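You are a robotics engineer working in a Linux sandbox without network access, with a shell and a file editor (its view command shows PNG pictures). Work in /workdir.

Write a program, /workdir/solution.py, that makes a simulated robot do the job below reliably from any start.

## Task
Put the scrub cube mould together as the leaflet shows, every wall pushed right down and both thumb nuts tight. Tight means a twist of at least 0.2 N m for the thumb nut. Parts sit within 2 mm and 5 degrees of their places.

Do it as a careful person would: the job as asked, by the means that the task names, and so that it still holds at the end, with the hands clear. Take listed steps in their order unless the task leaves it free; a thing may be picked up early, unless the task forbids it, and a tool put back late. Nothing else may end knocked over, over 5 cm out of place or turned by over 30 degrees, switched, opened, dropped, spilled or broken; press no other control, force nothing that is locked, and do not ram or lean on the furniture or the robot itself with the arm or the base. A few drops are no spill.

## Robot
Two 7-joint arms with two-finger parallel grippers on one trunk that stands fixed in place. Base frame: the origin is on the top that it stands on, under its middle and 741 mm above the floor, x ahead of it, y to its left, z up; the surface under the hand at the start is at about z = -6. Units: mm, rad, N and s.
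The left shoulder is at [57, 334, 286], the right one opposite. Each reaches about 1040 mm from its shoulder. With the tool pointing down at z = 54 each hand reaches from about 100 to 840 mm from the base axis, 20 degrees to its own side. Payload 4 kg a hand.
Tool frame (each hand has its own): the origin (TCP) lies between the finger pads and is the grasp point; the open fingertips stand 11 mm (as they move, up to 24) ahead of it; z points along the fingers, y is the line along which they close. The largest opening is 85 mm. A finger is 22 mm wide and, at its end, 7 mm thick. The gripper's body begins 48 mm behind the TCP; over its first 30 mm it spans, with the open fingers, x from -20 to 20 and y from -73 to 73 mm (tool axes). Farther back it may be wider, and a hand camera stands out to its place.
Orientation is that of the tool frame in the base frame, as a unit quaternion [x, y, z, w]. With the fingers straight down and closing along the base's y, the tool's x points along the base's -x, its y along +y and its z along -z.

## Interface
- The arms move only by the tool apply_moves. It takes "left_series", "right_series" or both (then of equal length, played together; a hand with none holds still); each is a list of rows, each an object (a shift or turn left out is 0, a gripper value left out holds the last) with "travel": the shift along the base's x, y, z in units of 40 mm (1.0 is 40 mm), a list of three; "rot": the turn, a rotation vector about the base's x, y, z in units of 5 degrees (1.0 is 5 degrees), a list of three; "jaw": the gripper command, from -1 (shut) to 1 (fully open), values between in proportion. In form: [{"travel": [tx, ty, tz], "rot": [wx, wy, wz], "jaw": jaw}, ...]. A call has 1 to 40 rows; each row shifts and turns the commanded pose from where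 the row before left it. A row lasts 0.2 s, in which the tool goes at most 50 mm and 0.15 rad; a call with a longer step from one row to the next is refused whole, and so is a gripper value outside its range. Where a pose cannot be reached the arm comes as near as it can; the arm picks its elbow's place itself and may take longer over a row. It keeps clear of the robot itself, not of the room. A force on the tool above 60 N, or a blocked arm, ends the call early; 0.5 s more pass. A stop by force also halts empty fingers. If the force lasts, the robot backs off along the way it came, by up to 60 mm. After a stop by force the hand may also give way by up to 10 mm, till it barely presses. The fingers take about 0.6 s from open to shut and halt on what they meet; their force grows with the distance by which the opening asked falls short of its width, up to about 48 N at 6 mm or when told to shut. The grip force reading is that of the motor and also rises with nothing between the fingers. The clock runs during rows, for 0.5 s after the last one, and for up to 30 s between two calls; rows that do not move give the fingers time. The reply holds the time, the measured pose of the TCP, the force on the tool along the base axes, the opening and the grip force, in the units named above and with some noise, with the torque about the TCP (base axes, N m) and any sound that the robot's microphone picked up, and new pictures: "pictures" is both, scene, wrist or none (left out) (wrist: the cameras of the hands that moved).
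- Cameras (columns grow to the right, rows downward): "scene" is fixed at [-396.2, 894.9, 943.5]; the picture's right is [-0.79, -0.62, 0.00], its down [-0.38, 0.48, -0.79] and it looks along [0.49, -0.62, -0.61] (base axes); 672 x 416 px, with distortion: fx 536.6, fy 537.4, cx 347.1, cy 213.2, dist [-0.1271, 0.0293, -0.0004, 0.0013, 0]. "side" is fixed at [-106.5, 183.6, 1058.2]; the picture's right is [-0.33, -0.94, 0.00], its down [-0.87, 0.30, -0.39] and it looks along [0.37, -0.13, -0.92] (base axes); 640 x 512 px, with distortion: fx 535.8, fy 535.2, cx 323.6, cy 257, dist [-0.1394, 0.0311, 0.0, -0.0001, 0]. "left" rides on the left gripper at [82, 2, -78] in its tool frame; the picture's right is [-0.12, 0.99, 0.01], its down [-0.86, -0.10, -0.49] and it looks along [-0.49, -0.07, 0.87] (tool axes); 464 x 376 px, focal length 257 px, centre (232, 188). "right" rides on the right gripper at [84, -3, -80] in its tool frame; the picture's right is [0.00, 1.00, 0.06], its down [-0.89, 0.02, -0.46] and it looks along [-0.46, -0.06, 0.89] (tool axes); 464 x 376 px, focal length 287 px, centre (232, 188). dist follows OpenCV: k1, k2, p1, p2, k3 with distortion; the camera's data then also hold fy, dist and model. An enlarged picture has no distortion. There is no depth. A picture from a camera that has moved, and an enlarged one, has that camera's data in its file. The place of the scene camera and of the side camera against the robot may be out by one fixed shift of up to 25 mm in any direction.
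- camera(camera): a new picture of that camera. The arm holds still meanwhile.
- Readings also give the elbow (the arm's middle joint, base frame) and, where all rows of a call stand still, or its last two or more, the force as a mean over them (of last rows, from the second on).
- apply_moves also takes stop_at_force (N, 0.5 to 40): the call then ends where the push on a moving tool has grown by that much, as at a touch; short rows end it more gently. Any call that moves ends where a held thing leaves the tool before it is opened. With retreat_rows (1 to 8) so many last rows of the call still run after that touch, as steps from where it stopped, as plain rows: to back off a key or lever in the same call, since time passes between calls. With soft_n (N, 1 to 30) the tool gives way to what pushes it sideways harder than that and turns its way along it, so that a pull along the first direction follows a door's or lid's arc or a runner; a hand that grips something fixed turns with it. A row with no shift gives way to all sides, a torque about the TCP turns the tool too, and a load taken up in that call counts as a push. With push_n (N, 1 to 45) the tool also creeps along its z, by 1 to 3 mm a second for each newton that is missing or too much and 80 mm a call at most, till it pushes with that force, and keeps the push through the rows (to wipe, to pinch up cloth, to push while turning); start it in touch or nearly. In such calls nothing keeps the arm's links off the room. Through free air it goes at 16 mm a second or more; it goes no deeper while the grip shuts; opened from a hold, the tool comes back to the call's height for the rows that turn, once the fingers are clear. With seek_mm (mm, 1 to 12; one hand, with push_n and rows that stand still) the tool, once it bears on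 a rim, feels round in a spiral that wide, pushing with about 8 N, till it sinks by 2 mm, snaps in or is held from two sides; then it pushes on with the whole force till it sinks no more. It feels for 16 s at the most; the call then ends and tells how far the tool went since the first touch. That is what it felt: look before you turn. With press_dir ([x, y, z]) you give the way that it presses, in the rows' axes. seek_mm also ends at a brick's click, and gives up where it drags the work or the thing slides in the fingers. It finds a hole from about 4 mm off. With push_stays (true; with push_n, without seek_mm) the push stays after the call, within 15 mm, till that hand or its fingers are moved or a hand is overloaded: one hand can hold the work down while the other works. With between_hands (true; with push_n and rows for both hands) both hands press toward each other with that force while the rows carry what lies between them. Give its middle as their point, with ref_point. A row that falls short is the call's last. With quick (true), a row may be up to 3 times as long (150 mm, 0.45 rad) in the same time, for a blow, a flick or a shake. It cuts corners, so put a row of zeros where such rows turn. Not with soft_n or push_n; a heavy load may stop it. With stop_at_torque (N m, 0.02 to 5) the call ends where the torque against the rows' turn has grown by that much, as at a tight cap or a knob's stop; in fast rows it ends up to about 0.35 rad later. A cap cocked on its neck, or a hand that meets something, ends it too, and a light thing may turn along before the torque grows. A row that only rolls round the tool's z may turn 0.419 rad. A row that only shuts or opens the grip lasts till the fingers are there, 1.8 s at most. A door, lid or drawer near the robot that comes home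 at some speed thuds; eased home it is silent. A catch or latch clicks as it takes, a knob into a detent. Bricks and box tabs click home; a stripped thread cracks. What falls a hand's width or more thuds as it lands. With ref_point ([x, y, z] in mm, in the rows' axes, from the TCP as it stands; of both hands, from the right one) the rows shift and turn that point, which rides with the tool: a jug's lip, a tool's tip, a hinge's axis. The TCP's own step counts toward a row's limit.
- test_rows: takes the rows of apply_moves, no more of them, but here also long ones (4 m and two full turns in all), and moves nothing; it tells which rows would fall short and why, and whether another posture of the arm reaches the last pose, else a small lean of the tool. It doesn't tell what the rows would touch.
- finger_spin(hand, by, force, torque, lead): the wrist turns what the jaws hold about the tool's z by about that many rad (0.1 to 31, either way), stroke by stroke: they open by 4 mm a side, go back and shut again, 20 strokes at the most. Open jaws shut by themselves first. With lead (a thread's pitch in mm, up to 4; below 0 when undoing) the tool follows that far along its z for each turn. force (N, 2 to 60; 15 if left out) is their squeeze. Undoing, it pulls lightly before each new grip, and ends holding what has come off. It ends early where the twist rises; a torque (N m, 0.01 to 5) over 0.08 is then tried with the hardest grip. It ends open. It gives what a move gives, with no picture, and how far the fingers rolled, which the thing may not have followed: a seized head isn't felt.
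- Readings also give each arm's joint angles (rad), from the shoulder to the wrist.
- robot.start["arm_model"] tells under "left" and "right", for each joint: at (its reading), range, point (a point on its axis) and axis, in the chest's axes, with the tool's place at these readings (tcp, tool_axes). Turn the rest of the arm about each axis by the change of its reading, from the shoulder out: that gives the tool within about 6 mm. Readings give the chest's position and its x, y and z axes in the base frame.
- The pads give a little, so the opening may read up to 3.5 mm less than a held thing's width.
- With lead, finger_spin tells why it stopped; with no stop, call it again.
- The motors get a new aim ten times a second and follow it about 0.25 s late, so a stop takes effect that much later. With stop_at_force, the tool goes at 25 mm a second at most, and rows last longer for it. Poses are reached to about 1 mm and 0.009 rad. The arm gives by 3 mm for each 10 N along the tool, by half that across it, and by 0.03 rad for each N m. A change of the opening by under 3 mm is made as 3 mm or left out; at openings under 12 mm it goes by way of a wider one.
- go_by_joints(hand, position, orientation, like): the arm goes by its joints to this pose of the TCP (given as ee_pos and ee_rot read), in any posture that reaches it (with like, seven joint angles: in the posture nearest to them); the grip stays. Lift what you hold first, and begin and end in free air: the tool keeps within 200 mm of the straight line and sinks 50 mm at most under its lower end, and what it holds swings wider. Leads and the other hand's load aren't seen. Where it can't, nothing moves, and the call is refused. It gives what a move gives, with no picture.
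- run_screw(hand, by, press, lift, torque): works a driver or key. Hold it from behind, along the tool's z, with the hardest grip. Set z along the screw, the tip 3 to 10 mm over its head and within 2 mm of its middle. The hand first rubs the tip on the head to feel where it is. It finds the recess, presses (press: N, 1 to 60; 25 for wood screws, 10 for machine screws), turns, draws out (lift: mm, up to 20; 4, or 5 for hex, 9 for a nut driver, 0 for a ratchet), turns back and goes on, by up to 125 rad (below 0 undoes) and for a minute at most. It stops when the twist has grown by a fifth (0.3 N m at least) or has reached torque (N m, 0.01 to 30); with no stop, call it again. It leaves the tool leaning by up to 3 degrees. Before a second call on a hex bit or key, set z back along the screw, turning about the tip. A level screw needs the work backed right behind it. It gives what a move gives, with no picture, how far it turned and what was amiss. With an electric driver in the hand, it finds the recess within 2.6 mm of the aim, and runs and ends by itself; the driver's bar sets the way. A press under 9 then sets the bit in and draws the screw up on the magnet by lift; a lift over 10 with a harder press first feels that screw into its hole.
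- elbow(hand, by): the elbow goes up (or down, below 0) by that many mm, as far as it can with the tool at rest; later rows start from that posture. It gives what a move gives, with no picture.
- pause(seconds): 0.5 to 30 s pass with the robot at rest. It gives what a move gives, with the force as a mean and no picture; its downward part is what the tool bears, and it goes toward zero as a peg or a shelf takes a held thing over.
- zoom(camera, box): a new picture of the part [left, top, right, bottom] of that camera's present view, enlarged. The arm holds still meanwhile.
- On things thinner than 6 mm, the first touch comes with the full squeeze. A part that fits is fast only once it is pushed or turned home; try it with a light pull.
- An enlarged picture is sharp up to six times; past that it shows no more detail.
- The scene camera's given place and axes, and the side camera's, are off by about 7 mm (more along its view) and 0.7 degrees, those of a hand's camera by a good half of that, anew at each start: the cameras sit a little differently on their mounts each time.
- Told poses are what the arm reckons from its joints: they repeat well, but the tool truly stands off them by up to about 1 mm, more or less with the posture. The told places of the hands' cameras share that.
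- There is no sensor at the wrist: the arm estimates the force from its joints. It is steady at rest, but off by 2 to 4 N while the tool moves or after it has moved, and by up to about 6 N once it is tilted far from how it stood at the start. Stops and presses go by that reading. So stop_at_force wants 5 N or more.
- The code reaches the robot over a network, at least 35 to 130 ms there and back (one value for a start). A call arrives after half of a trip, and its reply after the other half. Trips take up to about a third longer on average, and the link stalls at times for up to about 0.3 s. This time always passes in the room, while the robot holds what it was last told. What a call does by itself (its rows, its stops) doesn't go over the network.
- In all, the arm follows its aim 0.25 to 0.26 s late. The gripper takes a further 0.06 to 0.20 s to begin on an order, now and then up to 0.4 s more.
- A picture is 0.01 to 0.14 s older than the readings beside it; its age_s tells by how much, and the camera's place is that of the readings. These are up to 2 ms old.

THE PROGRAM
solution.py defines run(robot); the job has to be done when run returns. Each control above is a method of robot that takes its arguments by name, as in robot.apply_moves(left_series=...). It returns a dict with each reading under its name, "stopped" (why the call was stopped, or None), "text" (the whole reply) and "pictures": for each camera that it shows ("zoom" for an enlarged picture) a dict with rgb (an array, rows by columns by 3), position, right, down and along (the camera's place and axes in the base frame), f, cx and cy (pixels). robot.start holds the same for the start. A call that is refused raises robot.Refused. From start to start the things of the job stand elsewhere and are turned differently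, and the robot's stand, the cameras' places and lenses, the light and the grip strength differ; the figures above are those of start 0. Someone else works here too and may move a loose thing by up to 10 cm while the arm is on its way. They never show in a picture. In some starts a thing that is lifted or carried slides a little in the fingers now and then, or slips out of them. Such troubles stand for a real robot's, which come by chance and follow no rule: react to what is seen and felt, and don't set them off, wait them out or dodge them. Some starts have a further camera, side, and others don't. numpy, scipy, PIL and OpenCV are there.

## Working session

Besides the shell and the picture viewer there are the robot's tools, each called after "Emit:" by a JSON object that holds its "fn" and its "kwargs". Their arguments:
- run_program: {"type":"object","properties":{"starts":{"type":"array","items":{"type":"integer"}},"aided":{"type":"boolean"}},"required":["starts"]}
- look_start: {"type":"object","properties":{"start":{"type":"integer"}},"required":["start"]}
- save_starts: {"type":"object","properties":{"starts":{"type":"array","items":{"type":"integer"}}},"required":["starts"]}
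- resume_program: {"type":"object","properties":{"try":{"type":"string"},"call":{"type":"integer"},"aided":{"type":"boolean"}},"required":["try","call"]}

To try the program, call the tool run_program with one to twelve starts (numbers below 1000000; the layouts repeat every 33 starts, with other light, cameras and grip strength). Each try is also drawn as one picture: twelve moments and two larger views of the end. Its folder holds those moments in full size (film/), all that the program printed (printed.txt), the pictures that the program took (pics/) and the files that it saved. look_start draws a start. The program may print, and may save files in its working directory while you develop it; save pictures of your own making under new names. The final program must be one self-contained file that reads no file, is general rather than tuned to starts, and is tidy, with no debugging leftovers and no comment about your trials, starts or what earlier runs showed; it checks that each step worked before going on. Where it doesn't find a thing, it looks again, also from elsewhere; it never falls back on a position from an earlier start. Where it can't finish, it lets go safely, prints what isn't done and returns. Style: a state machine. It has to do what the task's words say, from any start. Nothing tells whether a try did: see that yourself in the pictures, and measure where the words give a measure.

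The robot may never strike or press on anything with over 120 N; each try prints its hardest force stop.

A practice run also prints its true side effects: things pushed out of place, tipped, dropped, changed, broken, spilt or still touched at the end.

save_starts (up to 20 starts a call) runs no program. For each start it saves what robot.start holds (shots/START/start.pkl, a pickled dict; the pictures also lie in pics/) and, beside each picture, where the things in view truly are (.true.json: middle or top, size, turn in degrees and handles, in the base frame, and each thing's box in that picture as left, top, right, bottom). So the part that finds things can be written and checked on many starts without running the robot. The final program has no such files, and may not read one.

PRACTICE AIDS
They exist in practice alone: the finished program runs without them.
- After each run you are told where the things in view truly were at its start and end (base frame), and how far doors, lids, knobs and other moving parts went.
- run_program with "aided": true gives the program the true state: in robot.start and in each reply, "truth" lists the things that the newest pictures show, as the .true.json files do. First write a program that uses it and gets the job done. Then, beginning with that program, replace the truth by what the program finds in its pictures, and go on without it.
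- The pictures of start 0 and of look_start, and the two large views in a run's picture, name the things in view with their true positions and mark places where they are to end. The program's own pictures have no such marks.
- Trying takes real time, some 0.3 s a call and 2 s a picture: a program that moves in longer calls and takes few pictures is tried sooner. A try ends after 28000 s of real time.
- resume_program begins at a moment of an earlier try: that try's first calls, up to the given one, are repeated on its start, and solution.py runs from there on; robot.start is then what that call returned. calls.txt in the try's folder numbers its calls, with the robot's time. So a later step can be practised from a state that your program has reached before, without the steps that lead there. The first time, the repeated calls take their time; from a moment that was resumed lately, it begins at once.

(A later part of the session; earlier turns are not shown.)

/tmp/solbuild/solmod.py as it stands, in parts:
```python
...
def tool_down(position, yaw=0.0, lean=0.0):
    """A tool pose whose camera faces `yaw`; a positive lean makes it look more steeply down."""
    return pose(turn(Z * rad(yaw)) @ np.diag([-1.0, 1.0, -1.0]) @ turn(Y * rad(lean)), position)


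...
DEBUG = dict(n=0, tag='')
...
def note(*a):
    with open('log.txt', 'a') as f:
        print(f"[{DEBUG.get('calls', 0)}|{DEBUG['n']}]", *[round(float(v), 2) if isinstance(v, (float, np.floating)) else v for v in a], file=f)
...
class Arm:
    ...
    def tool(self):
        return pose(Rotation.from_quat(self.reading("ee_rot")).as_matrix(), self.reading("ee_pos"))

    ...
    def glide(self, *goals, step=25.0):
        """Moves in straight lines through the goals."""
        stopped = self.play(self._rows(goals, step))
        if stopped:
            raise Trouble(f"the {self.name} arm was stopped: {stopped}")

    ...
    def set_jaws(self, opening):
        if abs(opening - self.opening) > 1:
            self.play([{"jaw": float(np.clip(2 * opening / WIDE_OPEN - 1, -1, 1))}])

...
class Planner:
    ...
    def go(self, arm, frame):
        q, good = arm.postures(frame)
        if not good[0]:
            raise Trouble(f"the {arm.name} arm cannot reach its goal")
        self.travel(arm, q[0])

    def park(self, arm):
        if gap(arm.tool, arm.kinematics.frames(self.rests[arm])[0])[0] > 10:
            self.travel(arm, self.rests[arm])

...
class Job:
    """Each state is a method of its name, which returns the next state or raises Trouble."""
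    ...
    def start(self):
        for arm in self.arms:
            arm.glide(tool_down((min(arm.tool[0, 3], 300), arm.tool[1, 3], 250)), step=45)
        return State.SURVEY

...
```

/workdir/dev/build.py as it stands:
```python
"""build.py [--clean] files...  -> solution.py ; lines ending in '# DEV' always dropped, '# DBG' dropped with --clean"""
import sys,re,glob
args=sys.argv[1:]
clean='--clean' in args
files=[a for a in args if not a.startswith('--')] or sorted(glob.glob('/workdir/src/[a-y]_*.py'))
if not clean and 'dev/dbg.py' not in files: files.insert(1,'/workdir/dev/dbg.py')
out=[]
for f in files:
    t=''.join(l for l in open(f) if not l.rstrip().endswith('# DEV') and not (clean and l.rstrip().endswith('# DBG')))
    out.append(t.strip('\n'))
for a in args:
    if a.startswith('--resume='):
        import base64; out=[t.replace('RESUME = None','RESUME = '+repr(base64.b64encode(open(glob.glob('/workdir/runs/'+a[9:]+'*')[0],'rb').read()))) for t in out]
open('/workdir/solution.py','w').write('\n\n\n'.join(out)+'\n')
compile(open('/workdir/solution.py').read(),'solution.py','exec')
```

View /tmp/m.png

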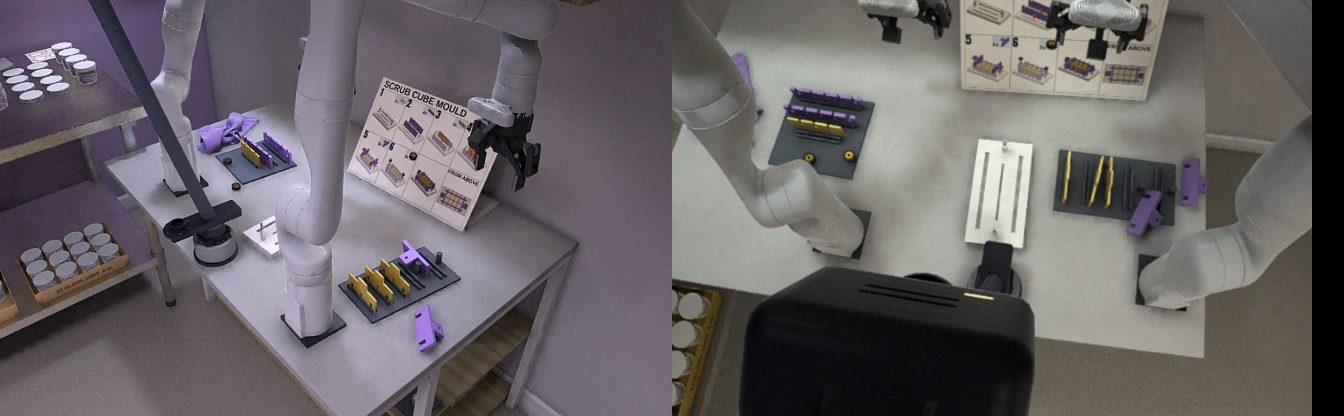

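```bash
cd /workdir && cat > dev/x5.py <<'EOF'
def run(robot):
    J=Job(robot); J.start(); L,R=J.arms; P=J.planner
    def look(a,tag): DEBUG['tag']=tag; a.look()
    P.park(R)
    for T in (tool_down((230,200,200),-125,-25),tool_down((200,60,260),-160,10),tool_down((330,0,190),178,-25),tool_down((230,-130,200),140,-20)):
        try: P.go(L,T); look(L,'mast')
        except Trouble as t: print(t)
    P.park(L)
    P.go(R,tool_down((300,-130,170),0))
    P.go(L,tool_down((300,190,370),-90,-65))
    for yaw,op in ((0,85),(90,35),(-90,10)):
        R.glide(tool_down((300,-130,170),yaw/2),tool_down((300,-130,170),yaw)); R.set_jaws(op); look(L,'hand'); note(R.tool.tolist(),R.opening)
        pickle.dump((R.tool,R.opening,R.joints),open(f'hand{yaw}.pk','wb'))
EOF
python dev/build.py src/[a-i]_*.py dev/x5.py
```

```text
(no output)
```

Emit:
{"fn": "run_program", "kwargs": {"starts": [9], "aided": true}}

```text
start 9: the program ran to its end; ended at 72 s after 31 calls; force stops 0; side effects: none; picture: runs/011_start9/film.png
truly, at the start (base frame, mm): mould base middle [218.0, -14.0, 28.0], turned -80.0 degrees; side wall middle [299.0, 327.0, 23.0], turned 94.0 degrees; long divider middle [240.0, 344.0, 23.0], turned 95.0 degrees; side wall middle [343.0, 331.0, 23.0], turned 94.0 degrees; cross divider middle [284.0, -198.0, 27.0], turned -176.0 degrees; cross divider middle [283.0, -273.0, 27.0], turned -175.0 degrees; cross divider middle [286.0, -304.0, 27.0], turned -174.0 degrees; end wall middle [293.0, -365.0, 19.0], turned -174.0 degrees; end wall middle [373.0, -444.0, 1.0], turned -155.0 degrees; thumb nut middle [163.0, 350.0, 2.0], turned -99.0 degrees; thumb nut middle [185.0, 205.0, -1.0], turned -144.0 degrees; mould leaflet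 middle [611.0, -57.0, 124.0], turned -93.0 degrees; divider board middle [288.0, -323.0, 11.0], turned -84.0 degrees; wall board middle [269.0, 325.0, 0.0], turned -86.0 degrees
truly, at the end (base frame, mm): mould base middle [218.0, -14.0, 28.0], turned -80.0 degrees; side wall middle [299.0, 327.0, 23.0], turned 94.0 degrees; long divider middle [240.0, 344.0, 23.0], turned 95.0 degrees; side wall middle [343.0, 331.0, 23.0], turned 94.0 degrees; cross divider middle [284.0, -198.0, 27.0], turned -176.0 degrees; cross divider middle [283.0, -273.0, 27.0], turned -175.0 degrees; cross divider middle [286.0, -304.0, 27.0], turned -174.0 degrees; end wall middle [293.0, -365.0, 19.0], turned -174.0 degrees; end wall middle [373.0, -444.0, 1.0], turned -155.0 degrees; thumb nut middle [163.0, 350.0, 2.0], turned -99.0 degrees; thumb nut middle [185.0, 205.0, -1.0], turned -144.0 degrees; divider board middle [288.0, -323.0, 11.0], turned -84.0 degrees; mould leaflet middle [611.0, -57.0, 124.0], turned -93.0 degrees; wall board middle [269.0, 325.0, 0.0], turned -86.0 degrees
the left arm finds no free way
```

```bash
cd /workdir && ls . src dev runs && wc -l src/*.py && cat src/a_geom.py src/b_kin.py src/c_shapes.py
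```

```text
.:
dev
pics
runs
shots
solution.py
src
start0

dev:
base0.py
build.py
dbg.py
fake.py
lay.py
leaf.py
lg.sh
meas.py
meas2.py
mont.py
shelf.py
sol.py
t1.py
t10.py
t2.py
t3.py
t4.py
t5.py
t6.py
t7.py
t8.py
t9.py
util.py
x1.py
x2.py
x3.py
x4.py
x5.py
x_base.py

runs:
003_start0
004_start0
005_start0
006_start0
007_start1
007_start11
007_start2
007_start27
007_start5
007_start9
008_start11
008_start2
008_start5
008_start9
009_start11
009_start13
009_start14
009_start15
009_start2
009_start28
009_start5
009_start9
010_start0
010_start9
011_start9

src:
a_geom.py
b_kin.py
c_shapes.py
d_vision.py
e_search.py
f_arms.py
g_scene.py
h_plan.py
i_job.py
  114 src/a_geom.py
   84 src/b_kin.py
  249 src/c_shapes.py
  254 src/d_vision.py
  136 src/e_search.py
  195 src/f_arms.py
  118 src/g_scene.py
  225 src/h_plan.py
  382 src/i_job.py
 1757 total
from collections import Counter
from enum import Enum
from functools import cached_property
from itertools import product

import cv2
import numpy as np
from scipy.sparse.csgraph import dijkstra
from scipy.spatial.transform import Rotation

# ---------------------------------------------------------------- geometry

HANDS = ("left", "right")
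X, Y, Z = np.eye(3)
CHANCE = np.random.default_rng(0)
rad, deg, norm, inv = np.radians, np.degrees, np.linalg.norm, np.linalg.inv


def unit(v):
    return v / np.maximum(norm(v, axis=-1, keepdims=True), 1e-12)


def turn(vector):
    """Rotation matrices of rotation vectors."""
    return Rotation.from_rotvec(vector).as_matrix()


def turn_of(matrix):
    """Rotation vectors of rotation matrices."""
    return Rotation.from_matrix(matrix).as_rotvec()


def pose(rotation=None, position=(0, 0, 0)):
    result = np.eye(4)
    if rotation is not None:
        result[:3, :3] = rotation
    result[:3, 3] = position
    return result


def shift(x, y, z):
    return pose(None, (x, y, z))


def spin(axis, degrees):
    return pose(turn(axis * rad(degrees)))


def apply(frame, points):
    return np.asarray(points, float) @ frame[:3, :3].T + frame[:3, 3]


def moved(frame, vector):
    """The frame shifted along the base's axes."""
    return pose(frame[:3, :3], frame[:3, 3] + vector)


def gap(a, b):
    """Distance (mm) and angle (degrees) between two frames."""
    return norm(a[:3, 3] - b[:3, 3]), deg(norm(turn_of(a[:3, :3] @ b[:3, :3].T)))


def heading(vector):
    return deg(np.arctan2(vector[1], vector[0]))


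def tool_down(position, yaw=0.0, lean=0.0):
    """A tool pose whose camera faces `yaw`; a positive lean makes it look more steeply down."""
    return pose(turn(Z * rad(yaw)) @ np.diag([-1.0, 1.0, -1.0]) @ turn(Y * rad(lean)), position)


def place(frames, boxes):
    """Boxes, given by two corners, set into frames. Each becomes five rows: axes, middle, half sizes."""
    frames, boxes = np.asarray(frames), np.asarray(boxes, float)
    axes = np.swapaxes(frames[..., :3, :3], -1, -2)
    result = np.zeros(frames.shape[:-2] + (len(boxes), 5, 3))
    result[..., :3, :] = axes[..., None, :, :]
    result[..., 3, :] = boxes.mean(1) @ axes + frames[..., None, :3, 3]
    result[..., 4, :] = np.abs(boxes[:, 1] - boxes[:, 0]) / 2
    return result


def corners_of(boxes):
    signs = np.array([(x, y, z) for x in (-1, 1) for y in (-1, 1) for z in (-1, 1)])
    return boxes[..., 3:4, :] + (signs * boxes[..., 4:, :]) @ boxes[..., :3, :]


def joined(box_sets):
    return np.concatenate([np.zeros((0, 5, 3))] + list(box_sets))


def clearance(movers, obstacles, enough=30.0):
    """For each moving box, its distance from the nearest obstacle, up to `enough`."""
    flat = movers.reshape(-1, 5, 3)
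    result = np.full(len(flat), float(enough))
    extents = [np.einsum("nij,ni->nj", np.abs(b[:, :3]), b[:, 4]) for b in (flat, obstacles)]
    apart = np.abs(flat[:, None, 3] - obstacles[:, 3]) - extents[0][:, None] - extents[1]
    i, j = np.nonzero((apart < enough).all(2))
    a, b = flat[i], obstacles[j]
    crossed = unit(np.cross(a[:, :3, None], b[:, None, :3]).reshape(-1, 9, 3) + 1e-9)
    axes = np.concatenate([a[:, :3], b[:, :3], crossed], 1)
    spans = np.concatenate([(a[:, 3] - b[:, 3])[:, None], a[:, :3] * a[:, 4, :, None], b[:, :3] * b[:, 4, :, None]], 1)
    lengths = np.abs(axes @ spans.transpose(0, 2, 1))
    np.minimum.at(result, i, (lengths[..., 0] - lengths[..., 1:].sum(2)).max(1))
    return result.reshape(movers.shape[:-2])


def hidden(points, eye, boxes):
    """Which points a box hides from the eye."""
    start = np.einsum("bij,bj->bi", boxes[:, :3], eye - boxes[:, 3])
    ray = ((points - eye) @ boxes[:, :3].reshape(-1, 3).T).reshape(len(points), len(boxes), 3) + 1e-9
    middle, half = -start / ray, (boxes[:, 4] - 0.1) / np.abs(ray)
    enter, leave = (middle - half).max(2), (middle + half).min(2)
    return ((enter < leave) & (enter > 0) & (enter < 1)).any(1)
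from a_geom import *  # DEV


# -------------------------------------------------------------- kinematics

class Kinematics:
    """Forward and inverse kinematics of one arm, for many postures at once."""

    def __init__(self, model, chest):
        points = np.array(model["point"] + [model["tcp"]], float) + chest
        axes = unit(np.array(model["axis"], float))
        tool = np.array(model["tool_axes"], float).T
        for i, angle in enumerate(model["at"]):
            back = turn(-angle * axes[i])
            points[i + 1:] = (points[i + 1:] - points[i]) @ back.T + points[i]
            axes[i + 1:] = axes[i + 1:] @ back.T
            tool = back @ tool
        self.points, self.axes, self.tool = points, np.round(axes), np.round(tool)
        self.low, self.high = np.array(model["range"], float).T
        self.shoulder = np.array([points[0, 0], points[0, 1], points[1, 2]])
        self.upper, self.fore, self.hand = np.diff(points[[1, 3, 5, 7], 2])

    def chain(self, q):
        """Joint points with the TCP last, joint axes and tool axes."""
        q = np.atleast_2d(q)
        rotation = np.tile(np.eye(3), (len(q), 1, 1))
        points, axes = [np.tile(self.points[0], (len(q), 1))], []
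        for i in range(7):
            axes.append(rotation @ self.axes[i])
            rotation = rotation @ turn(q[:, i, None] * self.axes[i])
            points.append(points[-1] + rotation @ (self.points[i + 1] - self.points[i]))
        return np.stack(points, 1), np.stack(axes, 1), rotation @ self.tool

    def frames(self, q):
        points, _, rotation = self.chain(q)
        result = np.tile(np.eye(4), (len(points), 1, 1))
        result[:, :3, :3], result[:, :3, 3] = rotation, points[:, 7]
        return result

    def slack(self, q):
        """How far the posture is from its nearest joint limit (rad)."""
        return np.minimum(q - self.low, self.high - q).min(-1)

    def solve(self, frames, swivel=0.0):
        """Elbow-up postures for tool frames, with the elbow swung aside by `swivel` (rad)."""
        frames = np.reshape(frames, (-1, 4, 4))
        reach = frames[:, :3, 3] - self.hand * frames[:, :3, 2] - self.shoulder
        length = norm(reach, axis=1, keepdims=True)
        along = reach / length
        up = unit(Z - along * along[:, 2:])
        swivel = np.reshape(swivel, (-1, 1))
        out = up * np.cos(swivel) + np.cross(along, up) * np.sin(swivel)
        cosine = np.clip((self.upper ** 2 + length ** 2 - self.fore ** 2) / (2 * self.upper * length), -1, 0.9999)
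        upper = along * cosine + out * np.sqrt(1 - cosine ** 2)
        fore = unit(reach - self.upper * upper)
        hinge = unit(np.cross(upper, fore))
        first = self._euler(np.stack([np.cross(hinge, upper), hinge, upper], 2))
        flipped = np.abs(first[:, 2]) > np.pi / 2
        first[flipped] = first[flipped] * [1, -1, 1] - np.sign(first[flipped]) * [np.pi, 0, np.pi]
        forearm = np.stack([np.cross(hinge, fore), hinge, fore], 1)
        last = self._euler(forearm @ frames[:, :3, :3] @ self.tool.T)
        bend = np.arccos(np.clip((upper * fore).sum(1), -1, 1))
        return self.refine(frames, np.c_[first, bend, last] * self.axes.sum(1))

    def refine(self, frames, q, rounds=4):
        """Postures near `q` for the frames, and whether each one reaches its frame."""
        frames, q = np.reshape(frames, (-1, 4, 4)), np.array(np.atleast_2d(q), float)
        for step in range(rounds + 1):
            points, axes, rotation = self.chain(q)
            error = np.c_[frames[:, :3, 3] - points[:, 7],
                          300 * turn_of(frames[:, :3, :3] @ rotation.transpose(0, 2, 1))]
            if step < rounds:
                columns = np.concatenate([np.cross(axes, points[:, 7:] - points[:, :7]), 300 * axes], 2)
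                normal = columns.transpose(0, 2, 1) @ columns + 25 * np.eye(6)
                q += np.clip((columns @ np.linalg.solve(normal, error[..., None]))[..., 0], -0.3, 0.3)
        return q, (norm(error, axis=1) < 1.0) & (self.slack(q) > 0)

    @staticmethod
    def _euler(m):
        """Angles about z, y and z, the middle one positive."""
        first = np.arctan2(m[:, 1, 2], m[:, 0, 2])
        middle = np.arccos(np.clip(m[:, 2, 2], -1, 1))
        both = np.arctan2(m[:, 1, 0] - m[:, 0, 1], m[:, 0, 0] + m[:, 1, 1])
        return np.c_[first, middle, (both - first + np.pi) % (2 * np.pi) - np.pi]
from b_kin import *  # DEV


# ------------------------------------------------------------------ shapes

LIGHT, DARK, PURPLE, YELLOW = range(4)


class Shape:
    """A solid of prisms at its nominal size: faces to draw, edge points to fit, boxes to hit."""

    def __init__(self, kind, colour, period=180):
        self.kind, self.colour = kind, colour
        self.period = period                # the turn about z after which it looks the same
        self.faces = []
        self.edges = np.zeros((0, 5, 3))    # point, tangent, two face normals, colour
        self.boxes = np.zeros((0, 2, 3))    # lowest and highest corner

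    def edge(self, a, b, first, second, colour):
        count = max(1, int(norm(b - a) / 2.5))
        points = a + (np.arange(count)[:, None] + 0.5) / count * (b - a)
        rest = [unit(np.cross(first, second)), first, second, [colour] * 3]
        self.edges = np.concatenate([self.edges, [[point] + rest for point in points]])

    def prism(self, outline, axis, low, high, hole=False, colour=None):
        """An outline in the two other axes, drawn out along `axis` from `low` to `high`."""
        outline, way = np.array(outline, float), np.eye(3)[axis]
        colour = self.colour if colour is None else colour
        under, over = np.insert(outline, axis, low, 1), np.insert(outline, axis, high, 1)
        sense = np.sign(np.cross(under, np.roll(under, -1, 0)).sum(0) @ way) * (-1 if hole else 1)
        normals = sense * unit(np.cross(np.roll(under, -1, 0) - under, way))
        if not hole:
            self.faces += [under, over]
        for i, normal in enumerate(normals):
            j = (i + 1) % len(outline)
            self.edge(under[i], under[j], -way, normal, colour)
            self.edge(over[i], over[j], way, normal, colour)
            if not hole:
                self.faces.append(np.array([under[i], under[j], over[j], over[i]]))
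                if (under[j] - under[i]) @ normals[i - 1] < 0:
                    self.edge(under[i], over[i], normal, normals[i - 1], colour)

    def box(self, low, high):
        self.boxes = np.concatenate([self.boxes, [[low, high]]])

    def absorb(self, other, frame):
        """Makes another shape, set square into this one, a part of it."""
        edges = other.edges.copy()
        edges[:, 0], edges[:, 1:4] = apply(frame, edges[:, 0]), edges[:, 1:4] @ frame[:3, :3].T
        self.edges = np.concatenate([self.edges, edges])
        self.faces += [apply(frame, face) for face in other.faces]
        self.boxes = np.concatenate([self.boxes, np.sort(apply(frame, other.boxes), 1)])
        self.period = 360


def rectangle(x0, x1, y0, y1):
    return [(x0, y0), (x1, y0), (x1, y1), (x0, y1)]


def circle(x, y, radius, count=24):
    angles = np.arange(count) * 2 * np.pi / count
    return np.c_[np.cos(angles), np.sin(angles)] * radius / np.cos(np.pi / count) + (x, y)


WIDE, NARROW = 4.4, 2.4     # half widths of the slots for walls and for dividers
WALL_Y, CELL_X, END_X, STUD_X = 37.0, 33.0, 68.0, 94.0
GROOVE_DEPTH, NOTCH_DEPTH, CHAMFER = 8.0, 20.4, 1.6
BASE_HEIGHT, RIM, SLEEVE_TOP, STUD_TOP = 20.0, 40.0, 32.0, 54.0
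BOARD_HEIGHT = 8.0
NUT_RADIUS, NUT_HEIGHT, COLLAR = 13.5, 16.0, 5.0


def make_base():
    shape = Shape("mould", LIGHT)
    shape.prism(rectangle(-115, 115, -60, 60), 2, -BASE_HEIGHT, 0)
    shape.box((-115, -60, -BASE_HEIGHT), (115, 60, 0))
    for y, width, length in ((-WALL_Y, WIDE, 85.4), (0, NARROW, 63.4), (WALL_Y, WIDE, 85.4)):
        shape.prism(rectangle(-length, length, y - width, y + width), 2, -GROOVE_DEPTH, 0, hole=True)
    for x in (-STUD_X, STUD_X):
        shape.prism(circle(x, 0, 6), 2, 0, SLEEVE_TOP)
        shape.box((x - 5, -5, 0), (x + 5, 5, SLEEVE_TOP))
        shape.box((x - 3, -3, 0), (x + 3, 3, STUD_TOP))
    shape.edges = shape.edges[shape.edges[:, 2, 2] > 0.5]
    return shape


def make_plate(kind, colour, size, notches, from_top, handle=0.0):
    """A notched plate: x along it, y through it, z up from the middle of its lower edge."""
    shape, c = Shape(kind, colour), CHAMFER
    end, face, height = size[0] / 2, size[1] / 2, size[2]
    outline = [(-end, c), (c - end, 0)]
    for x, half in notches:
        outline += [(x - half - c, 0), (x - half, c), (x - half, NOTCH_DEPTH),
                    (x + half, NOTCH_DEPTH), (x + half, c), (x + half + c, 0)]
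    outline += [(end - c, 0), (end, c), (end, height - c), (end - c, height)]
    if handle:
        outline += [(handle, height), (handle, height + handle), (-handle, height + handle), (-handle, height)]
        shape.box((-handle, -face, height - c), (handle, face, height + handle))
    outline = np.array(outline + [(c - end, height), (-end, height - c)])
    shape.box((c / 2 - end, -face, NOTCH_DEPTH), (end - c / 2, face, height - c / 2))
    teeth = [c / 2 - end] + [x + side * half for x, half in notches for side in (-1, 1)] + [end - c / 2]
    for a, b in zip(teeth[::2], teeth[1::2]):
        shape.box((a, -face, c), (b, face, NOTCH_DEPTH + c))
    if from_top:
        outline[:, 1] = height - outline[:, 1]
        shape.boxes[:, :, 2] = height - shape.boxes[:, ::-1, 2]
    shape.prism(outline, 1, -face, face)
    return shape


def make_end_wall():
    shape = make_plate("end wall", PURPLE, (106, 8, RIM), [(-WALL_Y, WIDE), (WALL_Y, WIDE)], False)
    shape.period = 360
    shape.prism(rectangle(-16, 16, 4, 38), 2, SLEEVE_TOP, RIM)
    shape.prism(circle(0, STUD_X - END_X, 3.5, 12), 2, SLEEVE_TOP, RIM, hole=True)
    shape.box((-16, 0, SLEEVE_TOP), (16, 38, RIM))
    x, y, z = shape.edges[:, 0].T
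    shape.edges = shape.edges[~((np.abs(x) < 16.1) & np.isclose(y, 4) & (z > SLEEVE_TOP - 0.1))]
    return shape


def make_nut():
    shape = Shape("thumb nut", YELLOW, 15)
    shape.prism(circle(0, 0, NUT_RADIUS, 32), 2, COLLAR, NUT_HEIGHT, colour=DARK)
    shape.prism(circle(0, 0, 7.8), 2, 0, COLLAR)
    shape.prism(circle(0, 0, 7.8), 2, 10, NUT_HEIGHT)
    shape.prism(circle(0, 0, 3.4, 12), 2, 0, NUT_HEIGHT, hole=True)
    x, y, z = shape.edges[:, 0].T
    shape.edges = shape.edges[(np.hypot(x, y) > 10) | (z <= COLLAR) | (z == NUT_HEIGHT)]
    for a, b in ((12.4, 5.2), (9.5, 9.5), (5.2, 12.4)):
        shape.box((-a, -b, COLLAR), (a, b, NUT_HEIGHT))
    shape.box((-5, -5, 0), (5, 5, NUT_HEIGHT))
    return shape


def make_board(kind, length, width, slots, pegs=()):
    """A board with pairs of rails across it, between which the parts are meant to stand."""
    shape = Shape(kind, DARK, 360)
    blocks = [((-length / 2, -width / 2, 0), (length / 2, width / 2, BOARD_HEIGHT))]
    for x, half, reach in slots:
        blocks += [((a, -reach, BOARD_HEIGHT), (a + 4, reach, 18)) for a in (x - half - 4.4, x + half + 0.4)]
    for low, high in blocks:
        shape.prism(rectangle(low[0], high[0], low[1], high[1]), 2, low[2], high[2], colour=LIGHT if low[2] else DARK)
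        shape.box(low, high)
    for x in pegs:
        shape.box((x - 5.5, -5.5, 0), (x + 5.5, 5.5, 40))
    shape.edges = shape.edges[(shape.edges[:, 2, 2] > 0.5) | (shape.edges[:, 0, 2] == 0)]
    return shape


def make_leaflet():
    """The leaflet's face from the middle of its foot, with a margin, and the stand behind it."""
    shape = Shape("leaflet", LIGHT, 360)
    shape.prism(rectangle(-210, 210, 0, 297), 2, -1, 0)
    shape.box((-220, 0, -120), (220, 305, 10))
    return shape


CELL_NOTCHES = [(-CELL_X, NARROW), (0, NARROW), (CELL_X, NARROW)]
SIDE = make_plate("side wall", PURPLE, (170, 8, 48), [(-END_X, WIDE)] + CELL_NOTCHES + [(END_X, WIDE)], True)
LONG = make_plate("long divider", YELLOW, (126, 4, 48), CELL_NOTCHES, True)
CROSS = make_plate("cross divider", YELLOW, (106, 4, RIM), [(-WALL_Y, WIDE), (0, NARROW), (WALL_Y, WIDE)], False, 16)
END = make_end_wall()
NUT = make_nut()
BOARDS = (make_board("wall board", 190, 200, [(-15, NARROW, 53), (30, WIDE, 75), (75, WIDE, 75)]),
          make_board("divider board", 260, 140, [(-110, NARROW, 49), (-65, NARROW, 49), (-20, NARROW, 49),
                                                 (25, WIDE, 49), (90, WIDE, 49)], (51, 116)))
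LEAFLET = make_leaflet()
LEAFLET_LEAN = 62
DRAWINGS = np.array([(-152, 62, 0), (-52, 60, 0), (50, 78, 0), (151, 64, 0), (-52, 200, 0), (48, 195, 0), (148, 195, 0)])


class Thing:
    """A shape at its place and size."""

    def __init__(self, shape, frame, size):
        self.shape, self.frame, self.size = shape, frame, size

    def at(self, points):
        """Base-frame places of nominal points of the shape."""
        return apply(self.frame, np.asarray(points, float) * self.size)

    def boxes(self):
        return place(self.frame, self.shape.boxes * self.size)

    def points(self):
        return self.at(self.shape.edges[:, 0])

    def corners(self, margin=0.0):
        """The corners of a box round it all."""
        ends = self.shape.boxes.reshape(-1, 3) * self.size
        return corners_of(place(self.frame, [[ends.min(0) - margin, ends.max(0) + margin]]))[0]

    def middle(self):
        return self.corners().mean(0)

    def offset_from(self, frame):
        """How far it is from lying at the frame (mm and degrees), whichever way round it looks the same."""
        local = inv(frame) @ self.frame
        period = self.shape.period
        twist = abs((heading(local[:3, 0]) + period / 2) % period - period / 2) if period >= 180 else 0
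        distance = norm(self.middle() - Thing(self.shape, frame, self.size).middle())
        return distance, max(twist, deg(np.arccos(np.clip(local[2, 2], -1, 1))))

    def lies_like(self, other):
        distance, angle = self.offset_from(other.frame)
        return distance < 5 and angle < 14

    def overlaps(self, others):
        return clearance(self.boxes(), boxes_of(others), 0).min() < -1.5


def boxes_of(things, but=None):
    return joined(thing.boxes() for thing in things if thing is not but)


class Seat:
    """Where a part belongs on the base, and from what height above that it can touch the mould."""

    def __init__(self, shape, position, yaw, entry):
        self.shape, self.local, self.entry = shape, shift(*position) @ spin(Z, yaw), entry

    def frames(self, mould):
        """The part's frames there, one for each way round that fits."""
        frame = mould.frame @ pose(self.local[:3, :3], self.local[:3, 3] * mould.size)
        return np.array([frame @ spin(Z, twist) for twist in range(0, 360, self.shape.period)])


# The steps of the leaflet, in their order.
SEATS = ([Seat(SIDE, (0, y, -GROOVE_DEPTH), 0, GROOVE_DEPTH) for y in (-WALL_Y, WALL_Y)]
         + [Seat(LONG, (0, 0, -GROOVE_DEPTH), 0, GROOVE_DEPTH)]
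         + [Seat(CROSS, (x, 0, 0), 90, RIM) for x in (0, -CELL_X, CELL_X)]
         + [Seat(END, (side * END_X, 0, 0), -90 * side, RIM) for side in (-1, 1)]
         + [Seat(NUT, (x, 0, RIM), 0, STUD_TOP - RIM) for x in (-STUD_X, STUD_X)])


def tip_of(opening):
    """How far the fingertips stand ahead of the TCP: they swing on links."""
    return np.sqrt(57.5 ** 2 - (opening / 2 - 5.7) ** 2) - 33.2


def finger_boxes(opening):
    """The gripper's moving parts in the tool frame, the two pads first."""
    pad, tip = opening / 2, tip_of(opening)
    steps = [(11, 0, 7.5, 0, 38), (11, 0, 14, 19, 38), (14, 1, 22, 31, 45), (20, 1, 32, 39, 58)]
    boxes = [[(-x, side * (pad + inner), tip - back), (x, side * (pad + outer), tip - front)]
             for x, inner, outer, front, back in steps for side in (-1, 1)]
    knuckle = max(62, pad + 32)
    return np.array(boxes + [[(-20, -knuckle, -95), (20, knuckle, -44)]])
```

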